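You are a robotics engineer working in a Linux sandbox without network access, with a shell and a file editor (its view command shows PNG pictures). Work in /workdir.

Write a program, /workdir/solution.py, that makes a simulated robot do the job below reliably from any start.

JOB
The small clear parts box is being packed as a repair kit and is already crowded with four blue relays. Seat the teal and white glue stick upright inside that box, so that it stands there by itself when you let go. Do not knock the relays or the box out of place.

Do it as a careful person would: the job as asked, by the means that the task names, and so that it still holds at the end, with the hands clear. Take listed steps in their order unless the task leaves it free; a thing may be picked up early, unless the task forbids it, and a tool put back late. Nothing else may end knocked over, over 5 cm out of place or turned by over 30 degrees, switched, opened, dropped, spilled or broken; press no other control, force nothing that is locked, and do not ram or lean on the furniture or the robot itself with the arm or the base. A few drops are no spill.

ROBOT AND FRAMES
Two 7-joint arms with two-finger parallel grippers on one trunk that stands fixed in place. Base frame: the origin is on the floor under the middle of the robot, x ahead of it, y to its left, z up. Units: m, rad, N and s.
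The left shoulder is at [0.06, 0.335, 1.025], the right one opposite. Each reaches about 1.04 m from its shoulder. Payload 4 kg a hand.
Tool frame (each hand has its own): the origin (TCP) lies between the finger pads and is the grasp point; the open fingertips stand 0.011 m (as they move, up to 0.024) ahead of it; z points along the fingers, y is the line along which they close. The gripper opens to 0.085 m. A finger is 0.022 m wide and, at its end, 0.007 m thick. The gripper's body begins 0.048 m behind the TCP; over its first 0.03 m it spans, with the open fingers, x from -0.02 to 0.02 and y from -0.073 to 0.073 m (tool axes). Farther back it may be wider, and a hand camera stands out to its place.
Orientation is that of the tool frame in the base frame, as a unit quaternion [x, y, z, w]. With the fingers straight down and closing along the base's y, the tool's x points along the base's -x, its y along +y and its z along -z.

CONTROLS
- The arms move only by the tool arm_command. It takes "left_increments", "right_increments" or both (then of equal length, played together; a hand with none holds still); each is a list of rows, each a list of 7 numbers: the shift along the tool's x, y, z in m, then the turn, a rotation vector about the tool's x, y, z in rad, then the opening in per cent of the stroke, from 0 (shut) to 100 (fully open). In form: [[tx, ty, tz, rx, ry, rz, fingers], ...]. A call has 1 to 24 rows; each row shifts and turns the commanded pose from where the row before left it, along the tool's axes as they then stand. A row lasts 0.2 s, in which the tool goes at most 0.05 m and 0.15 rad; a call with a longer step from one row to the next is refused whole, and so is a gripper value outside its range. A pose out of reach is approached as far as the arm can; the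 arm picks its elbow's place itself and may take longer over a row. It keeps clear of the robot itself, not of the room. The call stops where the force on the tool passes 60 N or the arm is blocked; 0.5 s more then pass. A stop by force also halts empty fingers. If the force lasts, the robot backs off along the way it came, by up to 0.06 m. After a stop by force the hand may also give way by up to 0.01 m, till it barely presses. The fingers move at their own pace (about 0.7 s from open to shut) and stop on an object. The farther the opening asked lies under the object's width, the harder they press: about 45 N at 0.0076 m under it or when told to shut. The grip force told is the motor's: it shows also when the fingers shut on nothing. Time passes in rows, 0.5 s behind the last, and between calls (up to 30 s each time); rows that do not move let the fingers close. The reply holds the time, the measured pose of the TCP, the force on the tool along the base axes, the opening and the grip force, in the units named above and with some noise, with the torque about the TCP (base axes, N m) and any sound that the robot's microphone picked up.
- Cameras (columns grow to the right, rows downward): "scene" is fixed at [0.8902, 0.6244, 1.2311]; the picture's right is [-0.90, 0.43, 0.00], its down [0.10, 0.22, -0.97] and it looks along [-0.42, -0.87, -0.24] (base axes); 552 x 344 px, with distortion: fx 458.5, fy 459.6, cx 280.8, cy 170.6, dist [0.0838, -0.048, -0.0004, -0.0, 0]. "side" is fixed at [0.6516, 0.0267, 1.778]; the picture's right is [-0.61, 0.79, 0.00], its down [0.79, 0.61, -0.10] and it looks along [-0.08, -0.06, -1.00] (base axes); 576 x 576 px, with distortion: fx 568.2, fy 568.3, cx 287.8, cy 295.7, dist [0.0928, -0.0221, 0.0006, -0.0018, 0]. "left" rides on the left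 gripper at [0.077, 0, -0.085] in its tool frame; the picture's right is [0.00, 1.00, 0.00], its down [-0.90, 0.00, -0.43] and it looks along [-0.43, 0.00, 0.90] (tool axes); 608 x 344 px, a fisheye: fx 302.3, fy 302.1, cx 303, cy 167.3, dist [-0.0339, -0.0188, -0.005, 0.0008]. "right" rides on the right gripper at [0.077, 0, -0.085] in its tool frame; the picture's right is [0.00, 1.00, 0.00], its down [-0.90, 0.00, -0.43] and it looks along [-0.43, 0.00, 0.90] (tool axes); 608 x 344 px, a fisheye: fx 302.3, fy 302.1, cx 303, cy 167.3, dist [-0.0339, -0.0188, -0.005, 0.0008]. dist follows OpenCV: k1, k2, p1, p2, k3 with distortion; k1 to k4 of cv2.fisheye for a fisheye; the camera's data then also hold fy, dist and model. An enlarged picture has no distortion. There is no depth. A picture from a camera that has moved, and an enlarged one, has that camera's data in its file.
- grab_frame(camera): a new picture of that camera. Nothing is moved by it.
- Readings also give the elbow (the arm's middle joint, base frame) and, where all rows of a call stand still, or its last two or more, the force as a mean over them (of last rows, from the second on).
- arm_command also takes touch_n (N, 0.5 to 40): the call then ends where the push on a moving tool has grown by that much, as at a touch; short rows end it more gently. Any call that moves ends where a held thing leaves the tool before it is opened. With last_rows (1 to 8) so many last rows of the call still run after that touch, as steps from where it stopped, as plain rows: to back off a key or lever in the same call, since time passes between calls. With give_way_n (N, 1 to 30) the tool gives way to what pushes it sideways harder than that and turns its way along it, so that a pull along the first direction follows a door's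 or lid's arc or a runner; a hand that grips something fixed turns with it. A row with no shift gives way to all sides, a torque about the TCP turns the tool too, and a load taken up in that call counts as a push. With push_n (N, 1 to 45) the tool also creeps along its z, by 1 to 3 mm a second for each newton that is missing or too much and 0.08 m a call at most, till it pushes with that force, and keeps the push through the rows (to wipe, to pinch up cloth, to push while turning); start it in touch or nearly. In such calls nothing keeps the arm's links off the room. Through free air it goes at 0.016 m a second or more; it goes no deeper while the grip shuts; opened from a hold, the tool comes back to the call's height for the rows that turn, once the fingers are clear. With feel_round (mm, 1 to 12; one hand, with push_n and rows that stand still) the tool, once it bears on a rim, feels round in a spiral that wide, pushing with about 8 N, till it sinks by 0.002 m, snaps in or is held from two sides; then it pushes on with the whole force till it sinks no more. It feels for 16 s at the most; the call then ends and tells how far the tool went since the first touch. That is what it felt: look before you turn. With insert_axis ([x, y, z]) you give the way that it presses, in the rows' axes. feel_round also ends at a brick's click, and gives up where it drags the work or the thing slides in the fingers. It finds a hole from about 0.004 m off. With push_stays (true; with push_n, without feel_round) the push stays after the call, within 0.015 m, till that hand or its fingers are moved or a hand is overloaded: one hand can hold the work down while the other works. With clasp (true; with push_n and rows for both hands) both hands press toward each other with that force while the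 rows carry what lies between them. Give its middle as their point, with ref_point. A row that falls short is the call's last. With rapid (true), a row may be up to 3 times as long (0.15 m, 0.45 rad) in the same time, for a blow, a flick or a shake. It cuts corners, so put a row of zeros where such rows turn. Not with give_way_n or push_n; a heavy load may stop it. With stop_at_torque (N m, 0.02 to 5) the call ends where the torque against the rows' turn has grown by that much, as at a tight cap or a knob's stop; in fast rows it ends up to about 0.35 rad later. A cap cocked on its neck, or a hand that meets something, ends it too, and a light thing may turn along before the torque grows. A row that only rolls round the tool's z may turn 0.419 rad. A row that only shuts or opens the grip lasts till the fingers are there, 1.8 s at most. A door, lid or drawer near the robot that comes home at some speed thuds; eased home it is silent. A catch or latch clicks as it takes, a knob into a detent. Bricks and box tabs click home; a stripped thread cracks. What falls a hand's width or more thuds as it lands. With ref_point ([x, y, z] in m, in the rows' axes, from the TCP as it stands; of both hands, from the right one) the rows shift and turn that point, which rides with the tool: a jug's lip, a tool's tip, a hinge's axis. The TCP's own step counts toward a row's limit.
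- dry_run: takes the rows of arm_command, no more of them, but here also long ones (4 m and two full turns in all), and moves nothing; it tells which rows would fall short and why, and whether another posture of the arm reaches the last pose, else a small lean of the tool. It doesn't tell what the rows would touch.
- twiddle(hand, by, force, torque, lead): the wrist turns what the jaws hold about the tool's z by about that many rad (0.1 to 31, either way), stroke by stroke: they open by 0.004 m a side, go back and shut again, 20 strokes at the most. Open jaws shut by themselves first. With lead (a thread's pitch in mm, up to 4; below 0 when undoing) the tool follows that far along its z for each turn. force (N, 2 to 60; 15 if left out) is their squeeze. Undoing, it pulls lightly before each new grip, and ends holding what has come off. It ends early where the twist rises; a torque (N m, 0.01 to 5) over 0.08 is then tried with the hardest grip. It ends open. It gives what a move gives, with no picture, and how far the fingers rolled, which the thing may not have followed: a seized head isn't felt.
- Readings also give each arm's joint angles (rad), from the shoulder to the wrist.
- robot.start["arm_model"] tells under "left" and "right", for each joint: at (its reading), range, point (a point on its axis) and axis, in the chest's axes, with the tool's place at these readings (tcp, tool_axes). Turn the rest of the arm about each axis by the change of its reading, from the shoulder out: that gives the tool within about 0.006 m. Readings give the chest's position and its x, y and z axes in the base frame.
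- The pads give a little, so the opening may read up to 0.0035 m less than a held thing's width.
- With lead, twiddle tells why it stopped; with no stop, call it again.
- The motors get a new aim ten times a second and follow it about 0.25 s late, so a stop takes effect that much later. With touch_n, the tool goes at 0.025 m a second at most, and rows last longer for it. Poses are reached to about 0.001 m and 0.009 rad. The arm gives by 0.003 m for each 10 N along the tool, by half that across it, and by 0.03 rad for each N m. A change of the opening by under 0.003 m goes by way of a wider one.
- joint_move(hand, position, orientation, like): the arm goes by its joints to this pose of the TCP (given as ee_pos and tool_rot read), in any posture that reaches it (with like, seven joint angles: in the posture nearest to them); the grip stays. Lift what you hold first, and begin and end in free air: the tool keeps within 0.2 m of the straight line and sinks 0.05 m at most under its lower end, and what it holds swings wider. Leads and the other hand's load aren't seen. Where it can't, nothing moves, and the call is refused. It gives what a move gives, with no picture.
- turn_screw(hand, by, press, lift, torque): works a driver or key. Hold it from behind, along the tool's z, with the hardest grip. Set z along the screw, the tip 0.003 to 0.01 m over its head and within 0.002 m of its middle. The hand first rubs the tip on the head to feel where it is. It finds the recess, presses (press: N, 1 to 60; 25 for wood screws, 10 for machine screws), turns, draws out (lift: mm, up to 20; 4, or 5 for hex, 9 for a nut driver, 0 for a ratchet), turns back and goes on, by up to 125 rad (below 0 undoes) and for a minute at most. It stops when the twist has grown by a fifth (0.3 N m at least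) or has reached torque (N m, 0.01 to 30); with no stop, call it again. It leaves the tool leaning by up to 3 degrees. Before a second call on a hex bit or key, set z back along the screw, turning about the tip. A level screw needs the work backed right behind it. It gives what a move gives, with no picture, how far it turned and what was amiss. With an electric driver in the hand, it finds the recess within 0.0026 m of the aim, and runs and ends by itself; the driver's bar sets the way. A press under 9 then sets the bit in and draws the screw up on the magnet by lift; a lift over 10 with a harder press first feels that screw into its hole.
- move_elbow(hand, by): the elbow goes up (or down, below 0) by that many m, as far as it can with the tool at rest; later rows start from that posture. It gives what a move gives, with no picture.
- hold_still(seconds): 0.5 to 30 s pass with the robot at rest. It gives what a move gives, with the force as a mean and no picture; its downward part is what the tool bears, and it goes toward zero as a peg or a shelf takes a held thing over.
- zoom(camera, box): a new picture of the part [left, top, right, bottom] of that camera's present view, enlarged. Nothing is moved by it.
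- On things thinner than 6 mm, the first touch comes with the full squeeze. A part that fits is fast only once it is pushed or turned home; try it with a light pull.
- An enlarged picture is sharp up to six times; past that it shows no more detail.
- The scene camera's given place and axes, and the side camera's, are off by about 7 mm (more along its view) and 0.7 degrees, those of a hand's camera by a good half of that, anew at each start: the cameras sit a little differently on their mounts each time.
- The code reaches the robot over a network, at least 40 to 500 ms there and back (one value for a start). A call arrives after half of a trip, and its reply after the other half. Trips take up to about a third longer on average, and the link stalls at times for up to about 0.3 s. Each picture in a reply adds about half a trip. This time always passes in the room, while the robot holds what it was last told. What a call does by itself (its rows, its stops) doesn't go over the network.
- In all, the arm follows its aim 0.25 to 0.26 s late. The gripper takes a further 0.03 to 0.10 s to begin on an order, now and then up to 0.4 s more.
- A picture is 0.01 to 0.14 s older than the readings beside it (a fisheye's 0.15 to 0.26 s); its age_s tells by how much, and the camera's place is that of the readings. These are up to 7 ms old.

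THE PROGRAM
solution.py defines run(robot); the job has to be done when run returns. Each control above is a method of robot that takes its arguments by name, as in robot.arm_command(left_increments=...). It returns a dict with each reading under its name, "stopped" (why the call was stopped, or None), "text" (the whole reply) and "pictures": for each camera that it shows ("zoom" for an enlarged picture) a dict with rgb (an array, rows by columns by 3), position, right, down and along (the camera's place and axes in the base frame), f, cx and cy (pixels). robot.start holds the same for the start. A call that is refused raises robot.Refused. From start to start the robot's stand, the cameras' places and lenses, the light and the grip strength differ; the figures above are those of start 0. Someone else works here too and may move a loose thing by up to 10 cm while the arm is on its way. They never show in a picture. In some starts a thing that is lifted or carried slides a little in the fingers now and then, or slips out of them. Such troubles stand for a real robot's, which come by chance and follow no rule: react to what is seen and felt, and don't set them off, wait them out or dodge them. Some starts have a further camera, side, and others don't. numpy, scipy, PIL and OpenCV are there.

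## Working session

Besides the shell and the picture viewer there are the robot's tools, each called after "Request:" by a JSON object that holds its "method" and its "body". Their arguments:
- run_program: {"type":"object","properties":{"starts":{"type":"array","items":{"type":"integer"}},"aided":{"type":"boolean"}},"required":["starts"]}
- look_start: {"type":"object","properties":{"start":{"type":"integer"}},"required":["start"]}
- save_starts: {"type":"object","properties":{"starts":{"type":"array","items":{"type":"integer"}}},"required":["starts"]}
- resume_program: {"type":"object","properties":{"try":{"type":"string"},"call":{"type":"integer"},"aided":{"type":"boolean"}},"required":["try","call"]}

Start 0 reads:
time: 0.0
left_ee_pos: [0.4317, 0.1582, 1.0921]
left_tool_rot: [0.0, 1.0, 0.0, 0.0]
left_ft_force: [-0.5, -0.7, 0.9]
left_moment: [0.02, -0.01, 0.01]
left_grip_width: 0.0852
left_finger_force: 0.1
left_joint angles: [-0.009, 0.284, -0.6, 1.428, 0.161, 1.478, 2.553]
left_elbow: [0.1746, 0.3359, 1.4304]
right_ee_pos: [0.4157, -0.1968, 1.1509]
right_tool_rot: [0.0, 1.0, 0.0, 0.0]
right_ft_force: [-0.6, 0.3, 1.1]
right_moment: [-0.02, -0.01, -0.01]
right_grip_width: 0.0854
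right_finger_force: 0.1
right_joint angles: [-0.258, 0.237, -0.819, 1.328, 0.173, 1.649, 2.609]
right_elbow: [0.1475, -0.3582, 1.436]
chest position: [-0.0001, -0.0002, 1.0249]
chest axes: [[1.0, -0.0002, 0.0], [0.0002, 1.0, 0.0], [0.0, 0.0, 1.0]]
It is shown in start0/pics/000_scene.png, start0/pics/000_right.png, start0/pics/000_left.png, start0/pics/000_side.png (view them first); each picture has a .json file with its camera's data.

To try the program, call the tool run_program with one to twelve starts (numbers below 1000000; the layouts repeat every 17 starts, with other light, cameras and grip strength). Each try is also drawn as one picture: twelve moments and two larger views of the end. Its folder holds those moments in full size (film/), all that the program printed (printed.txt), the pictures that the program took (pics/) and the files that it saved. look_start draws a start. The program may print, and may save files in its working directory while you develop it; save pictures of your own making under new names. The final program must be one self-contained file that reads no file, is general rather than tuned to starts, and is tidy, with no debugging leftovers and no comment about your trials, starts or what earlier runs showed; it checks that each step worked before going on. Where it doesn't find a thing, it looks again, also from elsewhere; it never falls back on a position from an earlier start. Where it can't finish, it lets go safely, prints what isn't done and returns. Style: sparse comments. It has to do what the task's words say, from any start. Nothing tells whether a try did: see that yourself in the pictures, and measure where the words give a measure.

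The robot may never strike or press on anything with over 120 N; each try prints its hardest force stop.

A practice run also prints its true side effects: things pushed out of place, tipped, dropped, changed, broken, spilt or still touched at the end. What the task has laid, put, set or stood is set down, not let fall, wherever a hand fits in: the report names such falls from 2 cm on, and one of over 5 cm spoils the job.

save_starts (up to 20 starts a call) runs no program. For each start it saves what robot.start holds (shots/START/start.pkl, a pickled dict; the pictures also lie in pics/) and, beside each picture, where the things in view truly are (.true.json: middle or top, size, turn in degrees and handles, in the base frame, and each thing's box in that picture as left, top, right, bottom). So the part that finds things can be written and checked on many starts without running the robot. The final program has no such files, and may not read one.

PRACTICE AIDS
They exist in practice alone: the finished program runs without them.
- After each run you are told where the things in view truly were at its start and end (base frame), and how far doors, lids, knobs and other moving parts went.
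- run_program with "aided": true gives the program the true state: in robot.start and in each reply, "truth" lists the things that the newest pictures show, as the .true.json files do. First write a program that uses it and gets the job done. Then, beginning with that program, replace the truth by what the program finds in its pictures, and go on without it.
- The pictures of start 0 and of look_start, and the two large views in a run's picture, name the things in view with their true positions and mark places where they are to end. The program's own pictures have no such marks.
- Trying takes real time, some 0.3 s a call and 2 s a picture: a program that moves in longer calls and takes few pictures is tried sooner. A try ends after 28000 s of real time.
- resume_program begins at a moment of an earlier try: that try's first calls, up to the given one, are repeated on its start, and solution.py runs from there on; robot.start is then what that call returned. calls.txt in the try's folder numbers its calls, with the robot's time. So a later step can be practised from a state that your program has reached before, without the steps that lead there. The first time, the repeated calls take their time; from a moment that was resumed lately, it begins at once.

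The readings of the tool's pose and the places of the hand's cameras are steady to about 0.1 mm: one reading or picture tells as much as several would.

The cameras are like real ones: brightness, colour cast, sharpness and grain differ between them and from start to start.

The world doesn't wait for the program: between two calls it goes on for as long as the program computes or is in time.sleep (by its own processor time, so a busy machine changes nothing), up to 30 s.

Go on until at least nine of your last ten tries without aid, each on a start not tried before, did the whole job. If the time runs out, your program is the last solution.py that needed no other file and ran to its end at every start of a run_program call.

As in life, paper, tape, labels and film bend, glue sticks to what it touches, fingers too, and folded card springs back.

```bash
cd /workdir; ls -laR . | head -50; cat start0/pics/*.json; nproc; free -g; python3 -c "import cv2, scipy, numpy; print(cv2.__version__, scipy.__version__, numpy.__version__)"; pip list 2>/dev/null
```

```text
.:
total 16
drwxr-xr-x  4 agent agent 4096 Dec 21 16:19 .
drwxr-xr-x 22 root  root  4096 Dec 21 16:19 ..
drwxr-xr-x  2 agent agent 4096 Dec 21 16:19 pics
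drwxr-xr-x  3 agent agent 4096 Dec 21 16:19 start0

./pics:
total 8
drwxr-xr-x 2 agent agent 4096 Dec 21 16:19 .
drwxr-xr-x 4 agent agent 4096 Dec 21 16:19 ..

./start0:
total 12
drwxr-xr-x 3 agent agent 4096 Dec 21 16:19 .
drwxr-xr-x 4 agent agent 4096 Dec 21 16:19 ..
drwxr-xr-x 2 agent agent 4096 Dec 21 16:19 pics

./start0/pics:
total 1284
drwxr-xr-x 2 agent agent   4096 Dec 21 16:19 .
drwxr-xr-x 3 agent agent   4096 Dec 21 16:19 ..
-rw-r--r-- 1 agent agent    273 Jan  1  1970 000_left.json
-rw-r--r-- 1 agent agent 267894 Jan  1  1970 000_left.png
-rw-r--r-- 1 agent agent    272 Jan  1  1970 000_right.json
-rw-r--r-- 1 agent agent 280497 Jan  1  1970 000_right.png
-rw-r--r-- 1 agent agent    273 Jan  1  1970 000_scene.json
-rw-r--r-- 1 agent agent 266674 Jan  1  1970 000_scene.png
-rw-r--r-- 1 agent agent    275 Jan  1  1970 000_side.json
-rw-r--r-- 1 agent agent 463160 Jan  1  1970 000_side.png
{"position": [0.3546, 0.1581, 1.1771], "right": [0.002, 1.0, -0.0015], "down": [0.9023, -0.0011, 0.4311], "along": [0.4311, -0.0022, -0.9023], "f": 302.3, "cx": 303.0, "cy": 167.3, "fy": 302.1, "dist": [-0.0339, -0.0188, -0.005, 0.0008], "model": "fisheye", "age_s": 0.187}{"position": [0.339, -0.1965, 1.2353], "right": [0.0019, 1.0, -0.0014], "down": [0.9023, -0.0011, 0.431], "along": [0.431, -0.0021, -0.9023], "f": 302.3, "cx": 303.0, "cy": 167.3, "fy": 302.1, "dist": [-0.0339, -0.0188, -0.005, 0.0008], "model": "fisheye", "age_s": 0.203}{"position": [0.8902, 0.6244, 1.2311], "right": [-0.9017, 0.4324, 0.0], "down": [0.105, 0.2189, -0.9701], "along": [-0.4194, -0.8747, -0.2427], "f": 458.5, "cx": 280.8, "cy": 170.6, "fy": 459.6, "dist": [0.0838, -0.048, -0.0004, -0.0, 0], "model": "radial", "age_s": 0.053}{"position": [0.6516, 0.0267, 1.778], "right": [-0.6147, 0.7888, 0.0],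 "down": [0.7851, 0.6119, -0.0959], "along": [-0.0757, -0.059, -0.9954], "f": 568.2, "cx": 287.8, "cy": 295.7, "fy": 568.3, "dist": [0.0928, -0.0221, 0.0006, -0.0018, 0], "model": "radial", "age_s": 0.041}2
               total        used        free      shared  buff/cache   available
Mem:               3           0           3           0           0           3
Swap:              0           0           0
4.12.0 1.16.1 2.3.5
```

View /workdir/start0/pics/000_scene.png

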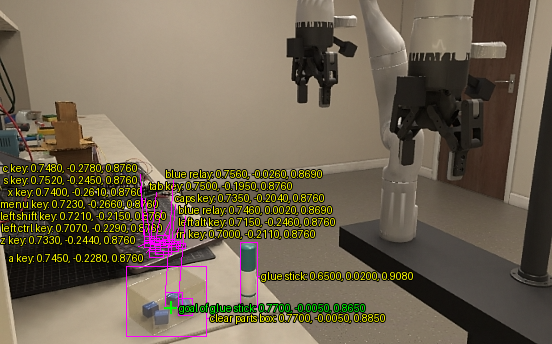

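View /workdir/start0/pics/000_right.png

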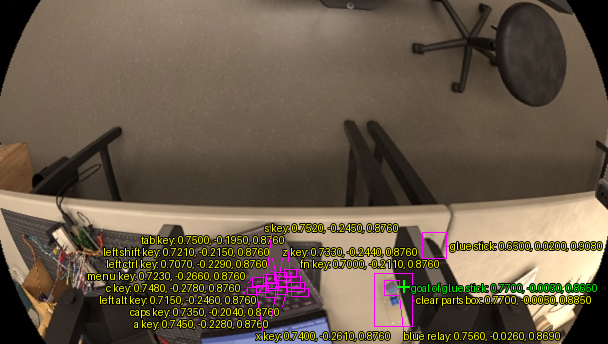

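View /workdir/start0/pics/000_left.png

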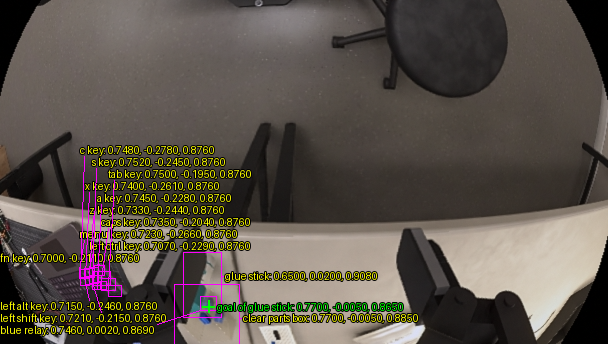

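View /workdir/start0/pics/000_side.png

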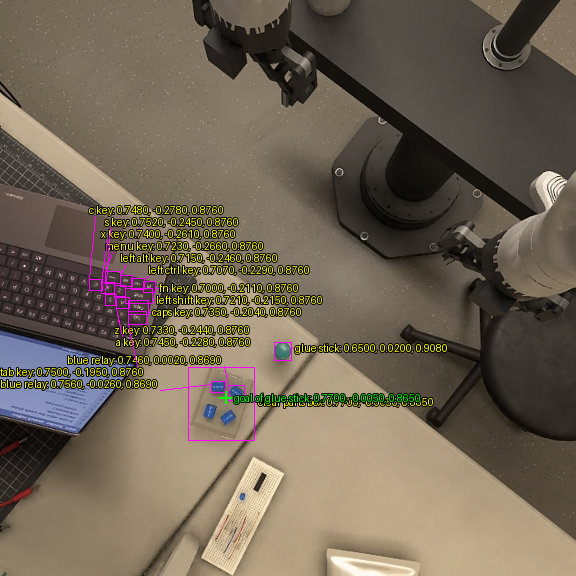

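Request:
{"method": "save_starts", "body": {"starts": [0,1,2,3,4,5,6,7,8,9,10,11,12,13,14,15,16]}}

```text
shots/0: start.pkl, pics/000_scene.true.json, pics/000_right.true.json, pics/000_left.true.json, pics/000_side.true.json
shots/1: start.pkl, pics/000_scene.true.json, pics/000_right.true.json, pics/000_left.true.json, pics/000_side.true.json
shots/2: start.pkl, pics/000_scene.true.json, pics/000_right.true.json, pics/000_left.true.json, pics/000_side.true.json
shots/3: start.pkl, pics/000_scene.true.json, pics/000_right.true.json, pics/000_left.true.json, pics/000_side.true.json
shots/4: start.pkl, pics/000_scene.true.json, pics/000_right.true.json, pics/000_left.true.json, pics/000_side.true.json
shots/5: start.pkl, pics/000_scene.true.json, pics/000_right.true.json, pics/000_left.true.json, pics/000_side.true.json
shots/6: start.pkl, pics/000_scene.true.json, pics/000_right.true.json, pics/000_left.true.json, pics/000_side.true.json
shots/7: start.pkl, pics/000_scene.true.json, pics/000_right.true.json, pics/000_left.true.json, pics/000_side.true.json
shots/8: start.pkl, pics/000_scene.true.json, pics/000_right.true.json, pics/000_left.true.json, pics/000_side.true.json
shots/9: start.pkl, pics/000_scene.true.json, pics/000_right.true.json, pics/000_left.true.json, pics/000_side.true.json
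shots/10: start.pkl, pics/000_scene.true.json, pics/000_right.true.json, pics/000_left.true.json, pics/000_side.true.json
shots/11: start.pkl, pics/000_scene.true.json, pics/000_right.true.json, pics/000_left.true.json, pics/000_side.true.json
shots/12: start.pkl, pics/000_scene.true.json, pics/000_right.true.json, pics/000_left.true.json, pics/000_side.true.json
shots/13: start.pkl, pics/000_scene.true.json, pics/000_right.true.json, pics/000_left.true.json, pics/000_side.true.json
shots/14: start.pkl, pics/000_scene.true.json, pics/000_right.true.json, pics/000_left.true.json, pics/000_side.true.json
shots/15: start.pkl, pics/000_scene.true.json, pics/000_right.true.json, pics/000_left.true.json, pics/000_side.true.json
shots/16: start.pkl, pics/000_scene.true.json, pics/000_right.true.json, pics/000_left.true.json, pics/000_side.true.json
```

```bash
cd /workdir; ls shots/0 shots/0/pics; cat shots/0/pics/000_side.true.json | head -c 3000; echo; python3 -c "
import pickle
d=pickle.load(open('shots/0/start.pkl','rb'))
for k,v in d.items():
    if k=='pictures':
        for c,p in v.items(): print(c,{kk:(vv if kk!='rgb' else vv.shape) for kk,vv in p.items()})
    else: print(k,repr(v))
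"
```

```text
shots/0:
pics
start.pkl

shots/0/pics:
000_left.json
000_left.png
000_left.true.json
000_right.json
000_right.png
000_right.true.json
000_scene.json
000_scene.png
000_scene.true.json
000_side.json
000_side.png
000_side.true.json
{"time_s": 0.0, "things": [{"name": "glue stick", "centre": [0.65, 0.02, 0.908], "size": [0.025, 0.024, 0.097], "yaw": -90.0, "tilt": 0, "foot_top_z": [0.86, 0.957], "box": [274, 342, 291, 360]}, {"name": "clear parts box", "centre": [0.77, -0.005, 0.885], "size": [0.07, 0.09, 0.05], "yaw": -70.0, "tilt": 0, "foot_top_z": [0.86, 0.91], "box": [188, 367, 254, 440]}, {"name": "fn key", "centre": [0.7, -0.211, 0.876], "handles": [[0.7, -0.211, 0.877]], "moves": "slides", "axis": [0.0, 0.0, -1.0], "now": -0.0, "shut_open": [0.0, 0.001], "box": [143, 281, 155, 292]}, {"name": "left ctrl key", "centre": [0.707, -0.229, 0.876], "handles": [[0.707, -0.229, 0.877]], "moves": "slides", "axis": [0.0, 0.0, -1.0], "now": -0.0, "shut_open": [0.0, 0.001], "box": [131, 278, 144, 289]}, {"name": "left alt key", "centre": [0.715, -0.246, 0.876], "handles": [[0.715, -0.246, 0.877]], "moves": "slides", "axis": [0.0, 0.0, -1.0], "now": -0.0, "shut_open": [0.0, 0.001], "box": [120, 275, 132, 286]}, {"name": "left shift key", "centre": [0.721, -0.215, 0.876], "handles": [[0.721, -0.215, 0.877]], "moves": "slides", "axis": [0.0, 0.0, -1.0], "now": -0.0, "shut_open": [0.0, 0.001], "box": [125, 288, 152, 303]}, {"name": "blue relay", "centre": [0.746, 0.002, 0.869], "size": [0.019, 0.015, 0.015], "yaw": -90.0, "tilt": 0, "foot_top_z": [0.862, 0.877], "box": [228, 385, 244, 400]}, {"name": "menu key", "centre": [0.723, -0.266, 0.876], "handles": [[0.723, -0.266, 0.877]], "moves": "slides", "axis": [0.0, 0.0, -1.0], "now": -0.0, "shut_open": [0.0, 0.001], "box":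 [105, 271, 120, 283]}, {"name": "caps key", "centre": [0.735, -0.204, 0.876], "handles": [[0.735, -0.204, 0.877]], "moves": "slides", "axis": [0.0, 0.0, -1.0], "now": -0.0, "shut_open": [0.0, 0.001], "box": [128, 300, 148, 314]}, {"name": "z key", "centre": [0.733, -0.244, 0.876], "handles": [[0.733, -0.244, 0.877]], "moves": "slides", "axis": [0.0, 0.0, -1.0], "now": -0.0, "shut_open": [0.0, 0.001], "box": [114, 285, 125, 296]}, {"name": "a key", "centre": [0.745, -0.228, 0.876], "handles": [[0.745, -0.228, 0.877]], "moves": "slides", "axis": [0.0, 0.0, -1.0], "now": -0.0, "shut_open": [0.0, 0.001], "box": [116, 297, 129, 308]}, {"name": "x key", "centre": [0.74, -0.261, 0.876], "handles": [[0.74, -0.261, 0.877]], "moves": "slides", "axis": [0.0, 0.0, -1.0], "now": -0.0, "shut_open": [0.0, 0.001], "box": [101, 282, 114, 293]}, {"name": "tab key", "centre": [0.75, -0.195, 0.876], "handles": [[0.75, -0.195, 0.877]], "moves": "slides", "axis": [0.0, 0.0, -1.0], "now": -0.0, "shut_open": [0.0, 0.001], "box": [128, 311, 146, 324]}, {"name": "blue relay", "centre": [0.756, -0.026, 0.869], "size": [0.019, 0.015, 0.015], "yaw": -53.0, "tilt": 0, "foot_top_z": [0.862, 0.877], "box": [211, 381, 225, 392]}, {"name": "s key", "centre": [0.752, -0.245, 0.876], "handles": [[0.752, -0.245, 0.877]], "moves": "slides", "axis": [0.0, 0.0, -1.0], "now": -0.0, "shut_open": [0.0, 0.001], "box": [105, 294, 116, 305]}, {"name": "c key", 
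stopped None
text 'time: 0.0\nleft_ee_pos: [0.4317, 0.1582, 1.0921]\nleft_tool_rot: [0.0, 1.0, 0.0, 0.0]\nleft_ft_force: [-0.5, -0.7, 0.9]\nleft_moment: [0.02, -0.01, 0.01]\nleft_grip_width: 0.0852\nleft_finger_force: 0.1\nleft_joint angles: [-0.009, 0.284, -0.6, 1.428, 0.161, 1.478, 2.553]\nleft_elbow: [0.1746, 0.3359, 1.4304]\nright_ee_pos: [0.4157, -0.1968, 1.1509]\nright_tool_rot: [0.0, 1.0, 0.0, 0.0]\nright_ft_force: [-0.6, 0.3, 1.1]\nright_moment: [-0.02, -0.01, -0.01]\nright_grip_width: 0.0854\nright_finger_force: 0.1\nright_joint angles: [-0.258, 0.237, -0.819, 1.328, 0.173, 1.649, 2.609]\nright_elbow: [0.1475, -0.3582, 1.436]\nchest position: [-0.0001, -0.0002, 1.0249]\nchest axes: [[1.0, -0.0002, 0.0], [0.0002, 1.0, 0.0], [0.0, 0.0, 1.0]]'
time 0.0
left_ee_pos [0.4317, 0.1582, 1.0921]
left_tool_rot [0.0, 1.0, 0.0, 0.0]
left_ft_force [-0.5, -0.7, 0.9]
left_moment [0.02, -0.01, 0.01]
left_grip_width 0.0852
left_finger_force 0.1
left_joint angles [-0.009, 0.284, -0.6, 1.428, 0.161, 1.478, 2.553]
left_elbow [0.1746, 0.3359, 1.4304]
right_ee_pos [0.4157, -0.1968, 1.1509]
right_tool_rot [0.0, 1.0, 0.0, 0.0]
right_ft_force [-0.6, 0.3, 1.1]
right_moment [-0.02, -0.01, -0.01]
right_grip_width 0.0854
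right_finger_force 0.1
right_joint angles [-0.258, 0.237, -0.819, 1.328, 0.173, 1.649, 2.609]
right_elbow [0.1475, -0.3582, 1.436]
chest position [-0.0001, -0.0002, 1.0249]
chest axes [[1.0, -0.0002, 0.0], [0.0002, 1.0, 0.0], [0.0, 0.0, 1.0]]
scene {'position': array([0.8902, 0.6244, 1.2311]), 'right': array([-0.9017,  0.4324,  0.    ]), 'down': array([ 0.105 ,  0.2189, -0.9701]), 'along': array([-0.4194, -0.8747, -0.2427]), 'f': 458.5, 'cx': 280.8, 'cy': 170.6, 'fy': 459.6, 'dist': array([ 0.0838, -0.048 , -0.0004, -0.    ,  0.    ]), 'model': 'radial', 'age_s': 0.053, 'rgb': (344, 552, 3)}
right {'position': array([ 0.339 , -0.1965,  1.2353]), 'right': array([ 0.0019,  1.    , -0.0014]), 'down': array([ 0.9023, -0.0011,  0.431 ]), 'along': array([ 0.431 , -0.0021, -0.9023]), 'f': 302.3, 'cx': 303.0, 'cy': 167.3, 'fy': 302.1, 'dist': array([-0.0339, -0.0188, -0.005 ,  0.0008]), 'model': 'fisheye', 'age_s': 0.203, 'rgb': (344, 608, 3)}
left {'position': array([0.3546, 0.1581, 1.1771]), 'right': array([ 0.002 ,  1.    , -0.0015]), 'down': array([ 0.9023, -0.0011,  0.4311]), 'along': array([ 0.4311, -0.0022, -0.9023]), 'f': 302.3, 'cx': 303.0, 'cy': 167.3, 'fy': 302.1, 'dist': array([-0.0339, -0.0188, -0.005 ,  0.0008]), 'model': 'fisheye', 'age_s': 0.187, 'rgb': (344, 608, 3)}
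side {'position': array([0.6516, 0.0267, 1.778 ]), 'right': array([-0.6147,  0.7888,  0.    ]), 'down': array([ 0.7851,  0.6119, -0.0959]), 'along': array([-0.0757, -0.059 , -0.9954]), 'f': 568.2, 'cx': 287.8, 'cy': 295.7, 'fy': 568.3, 'dist': array([ 0.0928, -0.0221,  0.0006, -0.0018,  0.    ]), 'model': 'radial', 'age_s': 0.041, 'rgb': (576, 576, 3)}
arm_model {'left': {'at': [-0.00873, 0.28501, -0.60022, 1.42768, 0.16022, 1.47794, 2.55411], 'range': [[-3.05433, 3.05433], [-2.19911, 2.19911], [-3.05433, 3.05433], [0.03491, 2.53073], [-3.05433, 3.05433], [-2.04204, 2.04204], [-3.05433, 3.05433]], 'point': [[0.06, 0.33, -0.1284], [0.06, 0.3354, 0.0], [0.119, 0.3423, 0.2019], [0.1748, 0.3375, 0.4048], [0.3441, 0.2172, 0.3865], [0.4318, 0.1585, 0.3767], [0.4317, 0.1584, 0.2092]], 'axis': [[0.0, 0.0, -1.0], [-0.0086, 1.0, 0.0], [0.2812, 0.0024, 0.9597], [0.5349, 0.8298, -0.1588], [0.8287, -0.5519, -0.0927], [0.5543, 0.8323, 0.0], [0.0, 0.0, -1.0]], 'slides': [False, False, False, False, False, False, False], 'tcp': [0.4317, 0.1584, 0.0672], 'tool_axes': [[-1.0, 0.0002, 0.0], [0.0002, 1.0, 0.0], [0.0, 0.0, -1.0]]}, 'right': {'at': [-0.25813, 0.23667, -0.81804, 1.32802, 0.17261, 1.64899, 2.60909], 'range': [[-3.05433, 3.05433], [-2.19911, 2.19911], [-3.05433, 3.05433], [0.03491, 2.53073], [-3.05433, 3.05433], [-2.04204, 2.04204], [-3.05433, 3.05433]], 'point': [[0.06, -0.33, -0.1284], [0.0586, -0.3352, 0.0], [0.1047, -0.3539, 0.2045], [0.1491, -0.3612, 0.4101], [0.3249, -0.2503, 0.4275], [0.4158, -0.1966, 0.4358], [0.4157, -0.1965, 0.2683]], 'axis': [[0.0, 0.0, 1.0], [0.2552, 0.9669, 0.0], [-0.2266, 0.0598, -0.9721], [-0.5115, 0.8421, 0.1711], [-0.859, -0.5059, -0.0782], [-0.5075, 0.8617, -0.0001], [-0.0001, 0.0, 1.0]], 'slides': [False, False, False, False, False, False, False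], 'tcp': [0.4157, -0.1965, 0.1263], 'tool_axes': [[-1.0, 0.0003, -0.0001], [0.0003, 1.0, 0.0], [0.0001, 0.0, -1.0]]}}
```

```bash
cd /workdir; cat > truth.py <<'E'
import json,glob,pickle
for s in sorted(int(p.split('/')[1]) for p in glob.glob('shots/*')):
    seen={}
    for f in glob.glob(f'shots/{s}/pics/*.true.json'):
        t=json.load(open(f))
        L=t if isinstance(t,list) else t.get('things',t)
        for o in L:
            if 'key' in o['name']: continue
            seen[json.dumps({k:v for k,v in o.items() if k not in('box','box_px')})]=1
    d=pickle.load(open(f'shots/{s}/start.pkl','rb'))
    print(s,d['left_ee_pos'],d['right_ee_pos'],d['left_tool_rot'],d['right_tool_rot'],{c:p['position'] for c,p in d['pictures'].items() if c in('scene','side')})
    for k in sorted(seen): print('   ',k)
E
python3 truth.py
```

```text
0 [0.4317, 0.1582, 1.0921] [0.4157, -0.1968, 1.1509] [0.0, 1.0, 0.0, 0.0] [0.0, 1.0, 0.0, 0.0] {'scene': array([0.8902, 0.6244, 1.2311]), 'side': array([0.6516, 0.0267, 1.778 ])}
    {"name": "blue relay", "centre": [0.746, 0.002, 0.869], "size": [0.019, 0.015, 0.015], "yaw": -90.0, "tilt": 0, "foot_top_z": [0.862, 0.877]}
    {"name": "blue relay", "centre": [0.756, -0.026, 0.869], "size": [0.019, 0.015, 0.015], "yaw": -53.0, "tilt": 0, "foot_top_z": [0.862, 0.877]}
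    {"name": "clear parts box", "centre": [0.77, -0.005, 0.885], "size": [0.07, 0.09, 0.05], "yaw": -70.0, "tilt": 0, "foot_top_z": [0.86, 0.91]}
    {"name": "glue stick", "centre": [0.65, 0.02, 0.908], "size": [0.025, 0.024, 0.097], "yaw": -90.0, "tilt": 0, "foot_top_z": [0.86, 0.957]}
1 [0.3414, 0.1578, 1.1706] [0.3555, -0.1234, 1.1926] [0.0, 1.0, 0.0, 0.0] [0.0, 1.0, 0.0, 0.0] {'scene': array([1.0591, 0.636 , 1.2816]), 'side': array([ 0.6032, -0.2795,  1.7836])}
    {"name": "clear parts box", "centre": [0.87, -0.005, 0.885], "size": [0.07, 0.09, 0.05], "yaw": -70.0, "tilt": 0, "foot_top_z": [0.86, 0.91]}
    {"name": "glue stick", "centre": [0.75, 0.02, 0.908], "size": [0.025, 0.024, 0.097], "yaw": -90.0, "tilt": 0, "foot_top_z": [0.86, 0.957]}
2 [0.3394, 0.162, 1.1674] [0.437, -0.143, 1.1273] [0.0, 1.0, 0.0, 0.0] [0.0, 1.0, 0.001, 0.0] {'scene': array([0.1913, 0.6146, 1.2853]), 'side': array([0.8092, 0.2383, 1.7633])}
    {"name": "clear parts box", "centre": [0.82, -0.005, 0.885], "size": [0.07, 0.09, 0.05], "yaw": -70.0, "tilt": 0, "foot_top_z": [0.86, 0.91]}
    {"name": "glue stick", "centre": [0.7, 0.02, 0.908], "size": [0.025, 0.024, 0.097], "yaw": -90.0, "tilt": 0, "foot_top_z": [0.86, 0.957]}
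3 [0.3441, 0.1519, 1.2145] [0.4316, -0.1591, 1.0919] [0.0, 1.0, 0.0, 0.0] [0.0, 1.0, 0.0, 0.0] {'scene': array([0.6825, 0.7471, 1.1821]), 'side': array([ 0.7725, -0.2376,  1.7646])}
    {"name": "clear parts box", "centre": [0.77, -0.005, 0.885], "size": [0.07, 0.09, 0.05], "yaw": -70.0, "tilt": 0, "foot_top_z": [0.86, 0.91]}
    {"name": "glue stick", "centre": [0.65, 0.02, 0.908], "size": [0.025, 0.024, 0.097], "yaw": -90.0, "tilt": 0, "foot_top_z": [0.86, 0.957]}
4 [0.3439, 0.1521, 1.18] [0.4308, -0.1607, 1.1421] [0.0, 1.0, 0.0, 0.0] [0.0, 1.0, 0.0, 0.0] {'scene': array([1.3018, 0.4079, 1.1715]), 'side': array([0.6928, 0.0112, 1.8491])}
    {"name": "clear parts box", "centre": [0.87, -0.005, 0.885], "size": [0.07, 0.09, 0.05], "yaw": -70.0, "tilt": 0, "foot_top_z": [0.86, 0.91]}
    {"name": "glue stick", "centre": [0.75, 0.02, 0.908], "size": [0.025, 0.024, 0.097], "yaw": -90.0, "tilt": 0, "foot_top_z": [0.86, 0.957]}
5 [0.3397, 0.1618, 1.1829] [0.4365, -0.1448, 1.1367] [0.0, 1.0, 0.0, 0.0] [0.0, 1.0, 0.001, 0.001] {'scene': array([ 0.7689, -0.6837,  1.3647]), 'side': array([0.8069, 0.188 , 1.7843])}
    {"name": "clear parts box", "centre": [0.82, -0.005, 0.885], "size": [0.07, 0.09, 0.05], "yaw": -70.0, "tilt": 0, "foot_top_z": [0.86, 0.91]}
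    {"name": "glue stick", "centre": [0.7, 0.02, 0.908], "size": [0.025, 0.024, 0.097], "yaw": -90.0, "tilt": 0, "foot_top_z": [0.86, 0.957]}
6 [0.4067, 0.2144, 1.1336] [0.4264, -0.1717, 1.135] [0.0, 1.0, 0.0, 0.0] [0.0, 1.0, 0.0, 0.0] {'scene': array([0.9791, 0.6407, 1.1972]), 'side': array([0.7918, 0.246 , 1.733 ])}
    {"name": "clear parts box", "centre": [0.77, -0.005, 0.885], "size": [0.07, 0.09, 0.05], "yaw": -70.0, "tilt": 0, "foot_top_z": [0.86, 0.91]}
    {"name": "glue stick", "centre": [0.65, 0.02, 0.908], "size": [0.025, 0.024, 0.097], "yaw": -90.0, "tilt": 0, "foot_top_z": [0.86, 0.957]}
7 [0.4207, 0.1856, 1.1538] [0.413, -0.2017, 1.1142] [0.0, 1.0, 0.0, 0.002] [0.0, 1.0, 0.0, 0.0] {'scene': array([ 1.0119, -0.6509,  1.3084]), 'side': array([0.7346, 0.0298, 1.8252])}
    {"name": "clear parts box", "centre": [0.87, -0.005, 0.885], "size": [0.07, 0.09, 0.05], "yaw": -70.0, "tilt": 0, "foot_top_z": [0.86, 0.91]}
    {"name": "glue stick", "centre": [0.75, 0.02, 0.908], "size": [0.025, 0.024, 0.097], "yaw": -90.0, "tilt": 0, "foot_top_z": [0.86, 0.957]}
8 [0.4296, 0.164, 1.1212] [0.4098, -0.2083, 1.1631] [0.0, 1.0, 0.0, 0.0] [0.0, 1.0, 0.0, 0.0] {'scene': array([0.9255, 0.6642, 1.2048]), 'side': array([ 0.8225, -0.1262,  1.7864])}
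    {"name": "clear parts box", "centre": [0.82, -0.005, 0.885], "size": [0.07, 0.09, 0.05], "yaw": -70.0, "tilt": 0, "foot_top_z": [0.86, 0.91]}
    {"name": "glue stick", "centre": [0.7, 0.02, 0.908], "size": [0.025, 0.024, 0.097], "yaw": -90.0, "tilt": 0, "foot_top_z": [0.86, 0.957]}
9 [0.4367, 0.1441, 1.0918] [0.4287, -0.167, 1.1524] [0.0, 1.0, 0.0, 0.0] [0.0, 1.0, 0.0, 0.0] {'scene': array([1.0713, 0.5109, 1.1666]), 'side': array([ 0.695 , -0.0045,  1.7575])}
    {"name": "blue relay", "centre": [0.746, 0.002, 0.869], "size": [0.019, 0.015, 0.015], "yaw": -90.0, "tilt": 0, "foot_top_z": [0.862, 0.877]}
    {"name": "blue relay", "centre": [0.756, -0.026, 0.869], "size": [0.019, 0.015, 0.015], "yaw": -53.0, "tilt": 0, "foot_top_z": [0.862, 0.877]}
    {"name": "blue relay", "centre": [0.783, 0.015, 0.869], "size": [0.019, 0.015, 0.015], "yaw": -16.0, "tilt": 0, "foot_top_z": [0.862, 0.877]}
    {"name": "clear parts box", "centre": [0.77, -0.005, 0.885], "size": [0.07, 0.09, 0.05], "yaw": -70.0, "tilt": 0, "foot_top_z": [0.86, 0.91]}
    {"name": "glue stick", "centre": [0.65, 0.02, 0.908], "size": [0.025, 0.024, 0.097], "yaw": -90.0, "tilt": 0, "foot_top_z": [0.86, 0.957]}
10 [0.3463, 0.1466, 1.2058] [0.4087, -0.2105, 1.1207] [0.0, 1.0, 0.0, 0.0] [0.0, 1.0, 0.0, 0.0] {'scene': array([1.1071, 0.5934, 1.2713]), 'side': array([ 0.5773, -0.184 ,  1.854 ])}
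    {"name": "clear parts box", "centre": [0.87, -0.005, 0.885], "size": [0.07, 0.09, 0.05], "yaw": -70.0, "tilt": 0, "foot_top_z": [0.86, 0.91]}
    {"name": "glue stick", "centre": [0.75, 0.02, 0.908], "size": [0.025, 0.024, 0.097], "yaw": -90.0, "tilt": 0, "foot_top_z": [0.86, 0.957]}
11 [0.4352, 0.1481, 1.1274] [0.4063, -0.2156, 1.1423] [0.0, 1.0, 0.0, 0.0] [0.0, 1.0, 0.0, 0.0] {'scene': array([0.652 , 0.7042, 1.1894]), 'side': array([ 0.6488, -0.1617,  1.797 ])}
    {"name": "clear parts box", "centre": [0.82, -0.005, 0.885], "size": [0.07, 0.09, 0.05], "yaw": -70.0, "tilt": 0, "foot_top_z": [0.86, 0.91]}
    {"name": "glue stick", "centre": [0.7, 0.02, 0.908], "size": [0.025, 0.024, 0.097], "yaw": -90.0, "tilt": 0, "foot_top_z": [0.86, 0.957]}
12 [0.4329, 0.1549, 1.092] [0.3503, -0.1369, 1.1656] [0.0, 1.0, 0.0, 0.0] [0.0, 1.0, 0.0, 0.0] {'scene': array([ 0.1376, -0.5745,  1.1689]), 'side': array([ 0.7368, -0.2444,  1.7641])}
    {"name": "clear parts box", "centre": [0.82, -0.005, 0.885], "size": [0.07, 0.09, 0.05], "yaw": -70.0, "tilt": 0, "foot_top_z": [0.86, 0.91]}
    {"name": "glue stick", "centre": [0.7, 0.02, 0.908], "size": [0.025, 0.024, 0.097], "yaw": -90.0, "tilt": 0, "foot_top_z": [0.86, 0.957]}
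13 [0.4066, 0.2148, 1.1313] [0.4061, -0.2159, 1.1188] [0.0, 1.0, 0.0, 0.0] [0.0, 1.0, 0.0, 0.0] {'scene': array([ 0.6721, -0.7437,  1.2484]), 'side': array([0.6906, 0.0694, 1.8213])}
    {"name": "clear parts box", "centre": [0.82, -0.005, 0.885], "size": [0.07, 0.09, 0.05], "yaw": -70.0, "tilt": 0, "foot_top_z": [0.86, 0.91]}
    {"name": "glue stick", "centre": [0.7, 0.02, 0.908], "size": [0.025, 0.024, 0.097], "yaw": -90.0, "tilt": 0, "foot_top_z": [0.86, 0.957]}
14 [0.4279, 0.1682, 1.1172] [0.4081, -0.2119, 1.1143] [0.0, 1.0, 0.0, 0.0] [0.0, 1.0, 0.0, 0.0] {'scene': array([ 0.582 , -0.7548,  1.1933]), 'side': array([0.7349, 0.1324, 1.784 ])}
    {"name": "clear parts box", "centre": [0.82, -0.005, 0.885], "size": [0.07, 0.09, 0.05], "yaw": -70.0, "tilt": 0, "foot_top_z": [0.86, 0.91]}
    {"name": "glue stick", "centre": [0.7, 0.02, 0.908], "size": [0.025, 0.024, 0.097], "yaw": -90.0, "tilt": 0, "foot_top_z": [0.86, 0.957]}
15 [0.4355, 0.148, 1.0923] [0.409, -0.2103, 1.1237] [0.0, 1.0, 0.0, 0.001] [0.0, 1.0, 0.0, 0.0] {'scene': array([ 0.7047, -0.7085,  1.3562]), 'side': array([ 0.7288, -0.0118,  1.7957])}
    {"name": "blue relay", "centre": [0.796, 0.002, 0.869], "size": [0.019, 0.015, 0.015], "yaw": -90.0, "tilt": 0, "foot_top_z": [0.862, 0.877]}
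    {"name": "clear parts box", "centre": [0.82, -0.005, 0.885], "size": [0.07, 0.09, 0.05], "yaw": -70.0, "tilt": 0, "foot_top_z": [0.86, 0.91]}
    {"name": "glue stick", "centre": [0.7, 0.02, 0.908], "size": [0.025, 0.024, 0.097], "yaw": -90.0, "tilt": 0, "foot_top_z": [0.86, 0.957]}
16 [0.4081, 0.2117, 1.1667] [0.4115, -0.2051, 1.1208] [0.0, 1.0, 0.0, 0.0] [0.0, 1.0, 0.0, 0.0] {'scene': array([ 0.7604, -0.725 ,  1.2871]), 'side': array([ 0.7158, -0.0056,  1.8274])}
    {"name": "clear parts box", "centre": [0.82, -0.005, 0.885], "size": [0.07, 0.09, 0.05], "yaw": -70.0, "tilt": 0, "foot_top_z": [0.86, 0.91]}
    {"name": "glue stick", "centre": [0.7, 0.02, 0.908], "size": [0.025, 0.024, 0.097], "yaw": -90.0, "tilt": 0, "foot_top_z": [0.86, 0.957]}
```

```bash
cd /workdir; cat > mont.py <<'E'
import pickle,cv2,numpy as np
for cam,sz,nc in (('scene',(552,344),4),('side',(400,400),5),('left',(608,344),3),('right',(608,344),3)):
    ims=[]
    for s in range(17):
        d=pickle.load(open(f'shots/{s}/start.pkl','rb'))
        p=d['pictures'].get(cam)
        im=cv2.resize(p['rgb'][:,:,::-1].copy(),sz) if p else np.zeros((sz[1],sz[0],3),np.uint8)
        cv2.putText(im,str(s),(5,25),0,0.8,(0,255,0),2); ims.append(im)
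    while len(ims)%nc: ims.append(ims[0]*0)
    cv2.imwrite(f'pics/m_{cam}.jpg',np.vstack([np.hstack(ims[i:i+nc]) for i in range(0,len(ims),nc)]))
E
python3 mont.py
```

```text
(no output)
```

View /workdir/pics/m_scene.jpg

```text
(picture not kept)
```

View /workdir/pics/m_side.jpg

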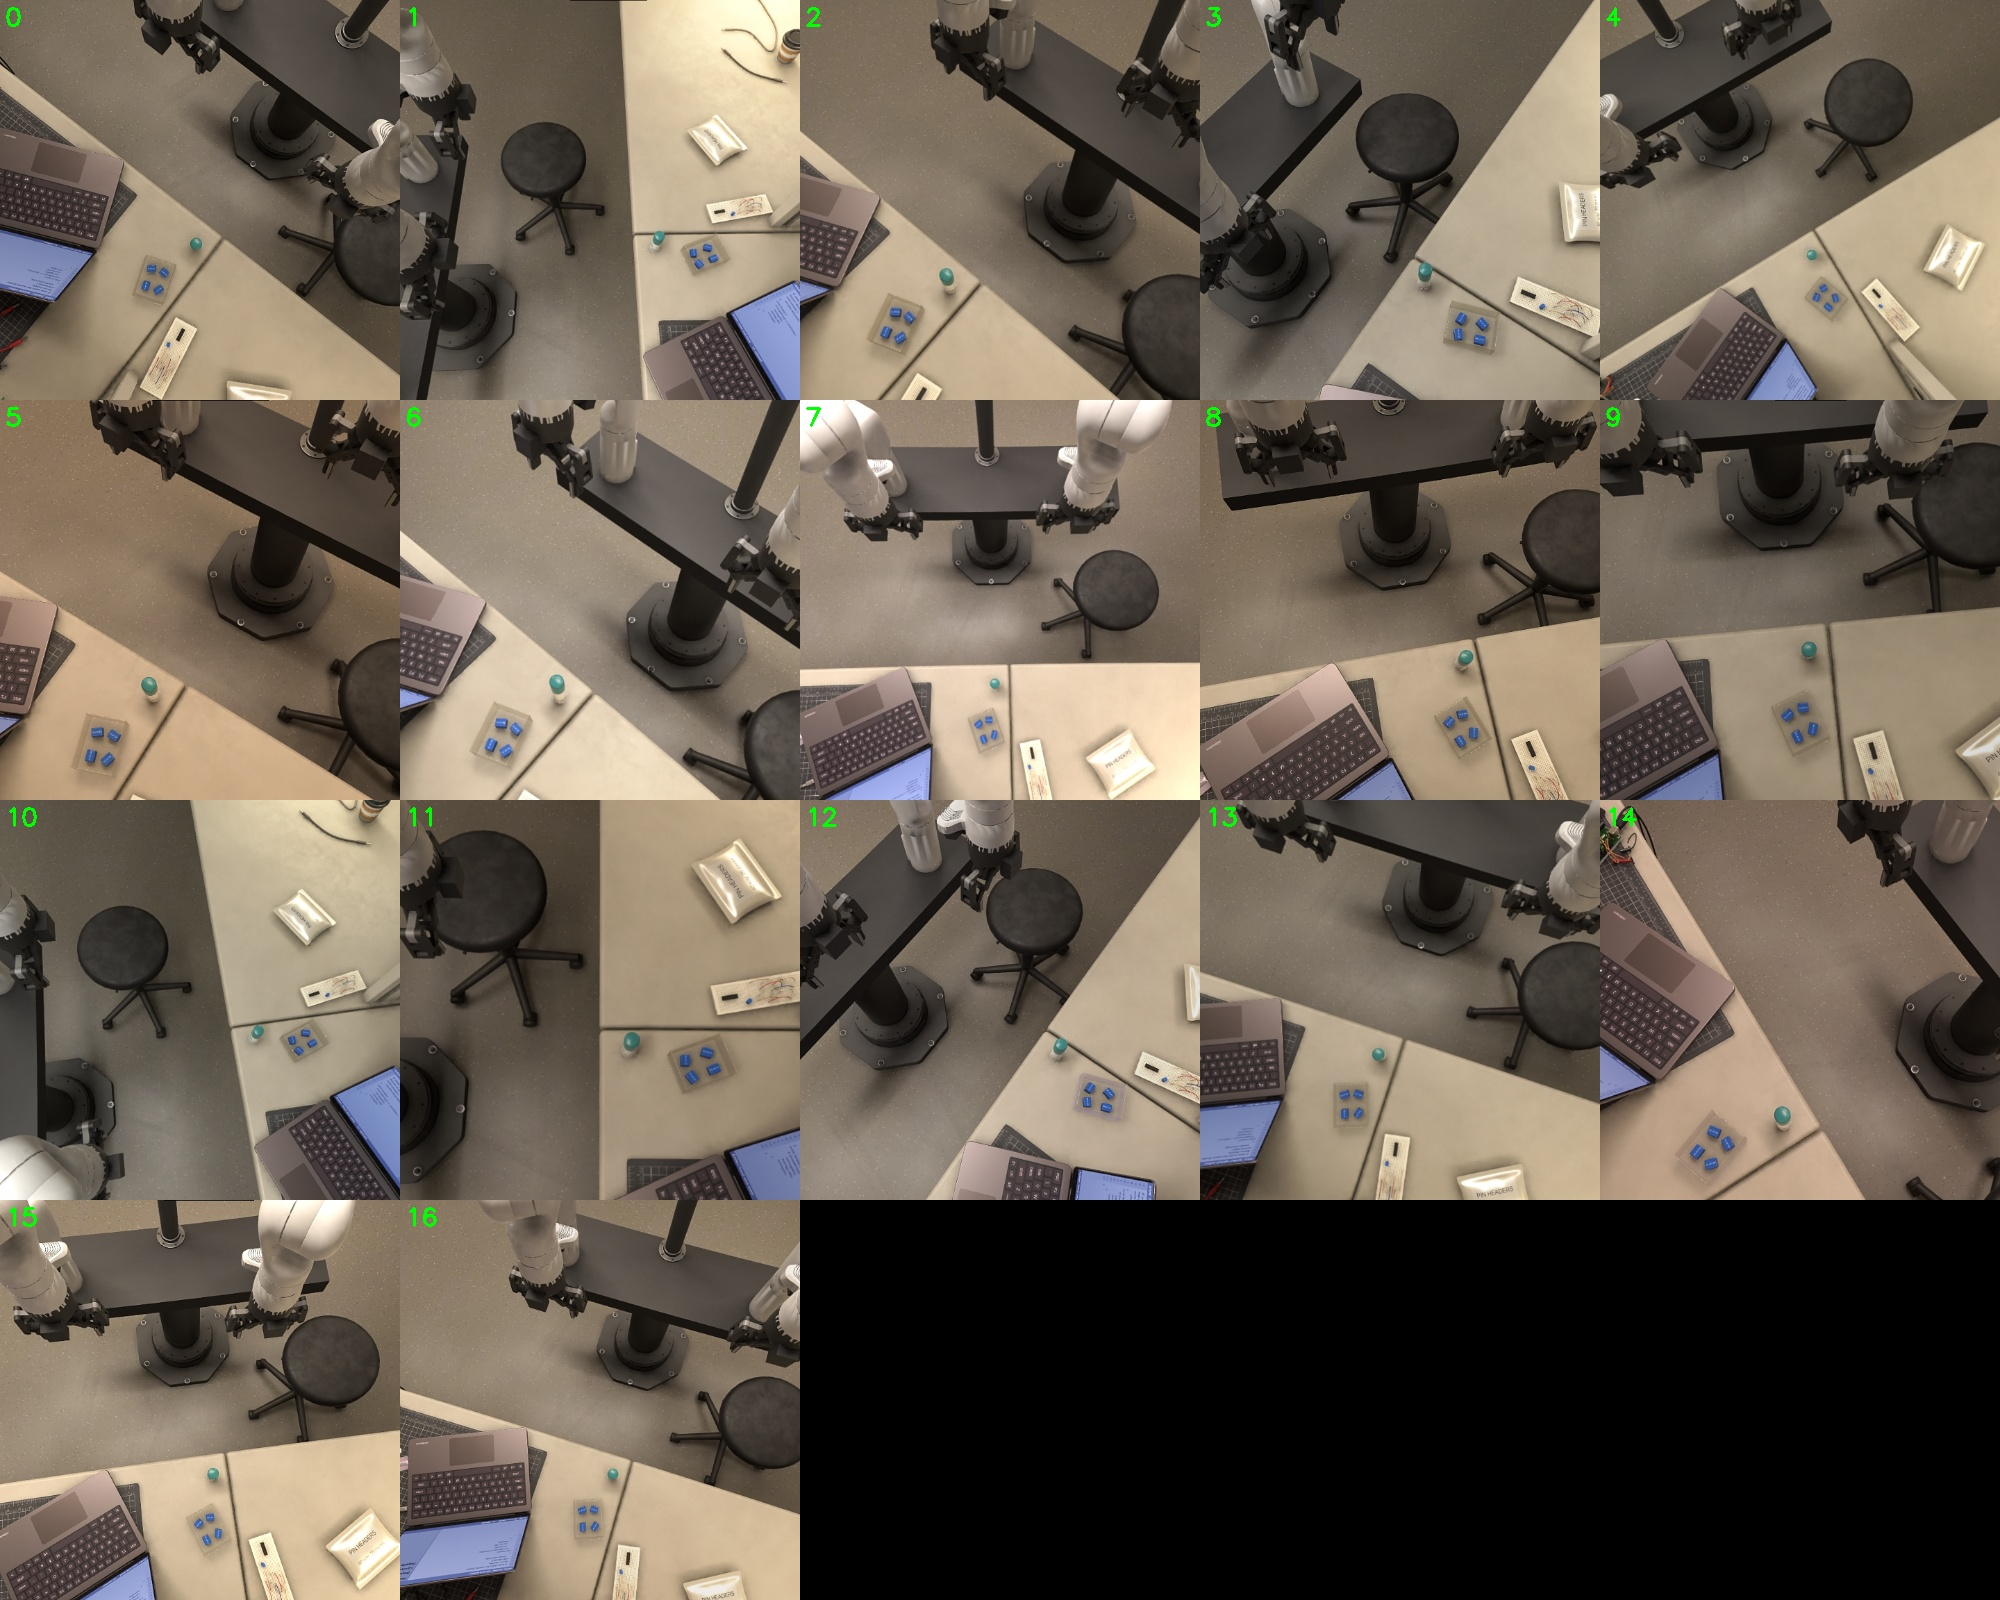

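```bash
cd /workdir; cat > solution.py <<'E'
import numpy as np, pickle, cv2
from scipy.spatial.transform import Rotation as Rot

def frame(az, th):
    h=np.array([np.cos(az),np.sin(az),0]); u=np.array([0,0,1.])
    z=np.sin(th)*h-np.cos(th)*u; x=np.cos(th)*h+np.sin(th)*u
    return np.c_[x,np.cross(z,x),z]
CAM=np.array([0.077,0,-0.085])
def project(p,X):
    d=np.asarray(X)-p['position']; v=np.array([d@p['right'],d@p['down'],d@p['along']])
    if p.get('model')=='fisheye':
        r=np.hypot(v[0],v[1]); t=np.arctan2(r,v[2]); k=p['dist']
        td=t*(1+k[0]*t**2+k[1]*t**4+k[2]*t**6+k[3]*t**8); v=v[:2]/r*td
    else: v=v[:2]/v[2]
    return np.array([p['f']*v[0]+p['cx'],p.get('fy',p['f'])*v[1]+p['cy']])
def run(robot):
    log=[]
    st={'r':robot.start}
    def call(name,**k):
        r=getattr(robot,name)(**k); log.append((name,k,r))
        if 'right_ee_pos' in r: st['r']=r
        print(name,{a:b for a,b in k.items() if 'incr' not in a},'->',r.get('stopped'),list(r.get('pictures',{})),r.get('time'))
        return r
    def pose(h): return np.array(st['r'][h+'_ee_pos']),Rot.from_quat(st['r'][h+'_tool_rot']).as_matrix()
    def move(h,p,R,g=100,step=0.03,**k):
        p0,R0=pose(h); rv=Rot.from_matrix(R0.T@R).as_rotvec()
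        n=max(1,int(np.ceil(max(np.linalg.norm(p-p0)/step,np.linalg.norm(rv)/0.13))))
        rows=[]
        for i in range(n):
            Ri=R0@Rot.from_rotvec(rv*i/n).as_matrix()
            rows.append([*(Ri.T@(p-p0)/n),*(rv/n),g])
        for i in range(0,n,24): r=call('arm_command',**{h+'_increments':[[float(x) for x in a] for a in rows[i:i+24]]},**k)
        p1,R1=pose(h); print('  err',np.round((p1-p)*1000,1),np.round(Rot.from_matrix(R1@R.T).as_rotvec(),4),r[h+'_joint angles'],r[h+'_elbow'],r[h+'_ft_force'])
        return r
    T={t['name']:t for t in robot.start['truth']}
    box=np.array(T['clear parts box']['centre']); box[2]=0.877
    stick=np.array(T['glue stick']['centre'])
    def look(h,X,half):
        r=call('grab_frame',camera=h); p=r['pictures'][h]; c=project(p,X)
        hh=half*344/608
        b=[c[0]-half,c[1]-hh,c[0]+half,c[1]+hh]
        b=[int(max(0,b[0])),int(max(0,b[1])),int(min(608,b[2])),int(min(344,b[3]))]
        r=call('zoom',camera=h,box=b); z=r['pictures']['zoom']; print({k:(v if k!='rgb' else v.shape) for k,v in z.items()})
        return r
    h='right'; az=0.38
    R=frame(az,np.radians(55))
    cam=box+np.array([-0.13*np.cos(az),-0.13*np.sin(az),0.30])
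    r=call('joint_move',hand=h,position=list(cam-R@CAM),orientation=list(Rot.from_matrix(R).as_quat()))
    print(r['text'])
    r=look(h,box,100); print(r['text'])
    for daz,th,back,up in ((0,50,0.03,0.24),(0.5,55,0.1,0.24),(-0.5,55,0.1,0.24),(0,60,0.2,0.24)):
        a=az+daz; R=frame(a,np.radians(th))
        cam=box+np.array([-back*np.cos(a),-back*np.sin(a),up])
        r=move(h,cam-R@CAM,R)
        look(h,box,90)
    print(r['text'])
    R=frame(az,np.radians(58)); g=np.array([stick[0],stick[1],0.957-0.018])
    move(h,g-R[:,2]*0.07,R); look(h,g,120)
    move(h,g,R,step=0.015); move(h,g,R); look(h,g,120)
    r=move(h,g,R,g=0); print(r['text']); look(h,g,120)
    r=move(h,g+[0,0,0.065],R,g=0,step=0.015); look(h,g+[0,0,0.045],120)
    b=np.array([box[0],box[1],g[2]+0.065])
    r=move(h,b,R,g=0,step=0.015); move(h,b,R,g=0); look(h,b-[0,0,0.04],120)
    R2=frame(-1.2,np.radians(75)); cam=box+np.array([-0.07,0.22,0.2])
    r=call('joint_move',hand='left',position=list(cam-R2@CAM),orientation=list(Rot.from_matrix(R2).as_quat()))
    print(r['text'])
    look('left',box+[0,0,0.04],150)
    r=call('grab_frame',camera='scene')
    print(call('hold_still',seconds=1)['text'])
    pickle.dump(log,open('log.pkl','wb'))
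E
```

```text
(no output)
```

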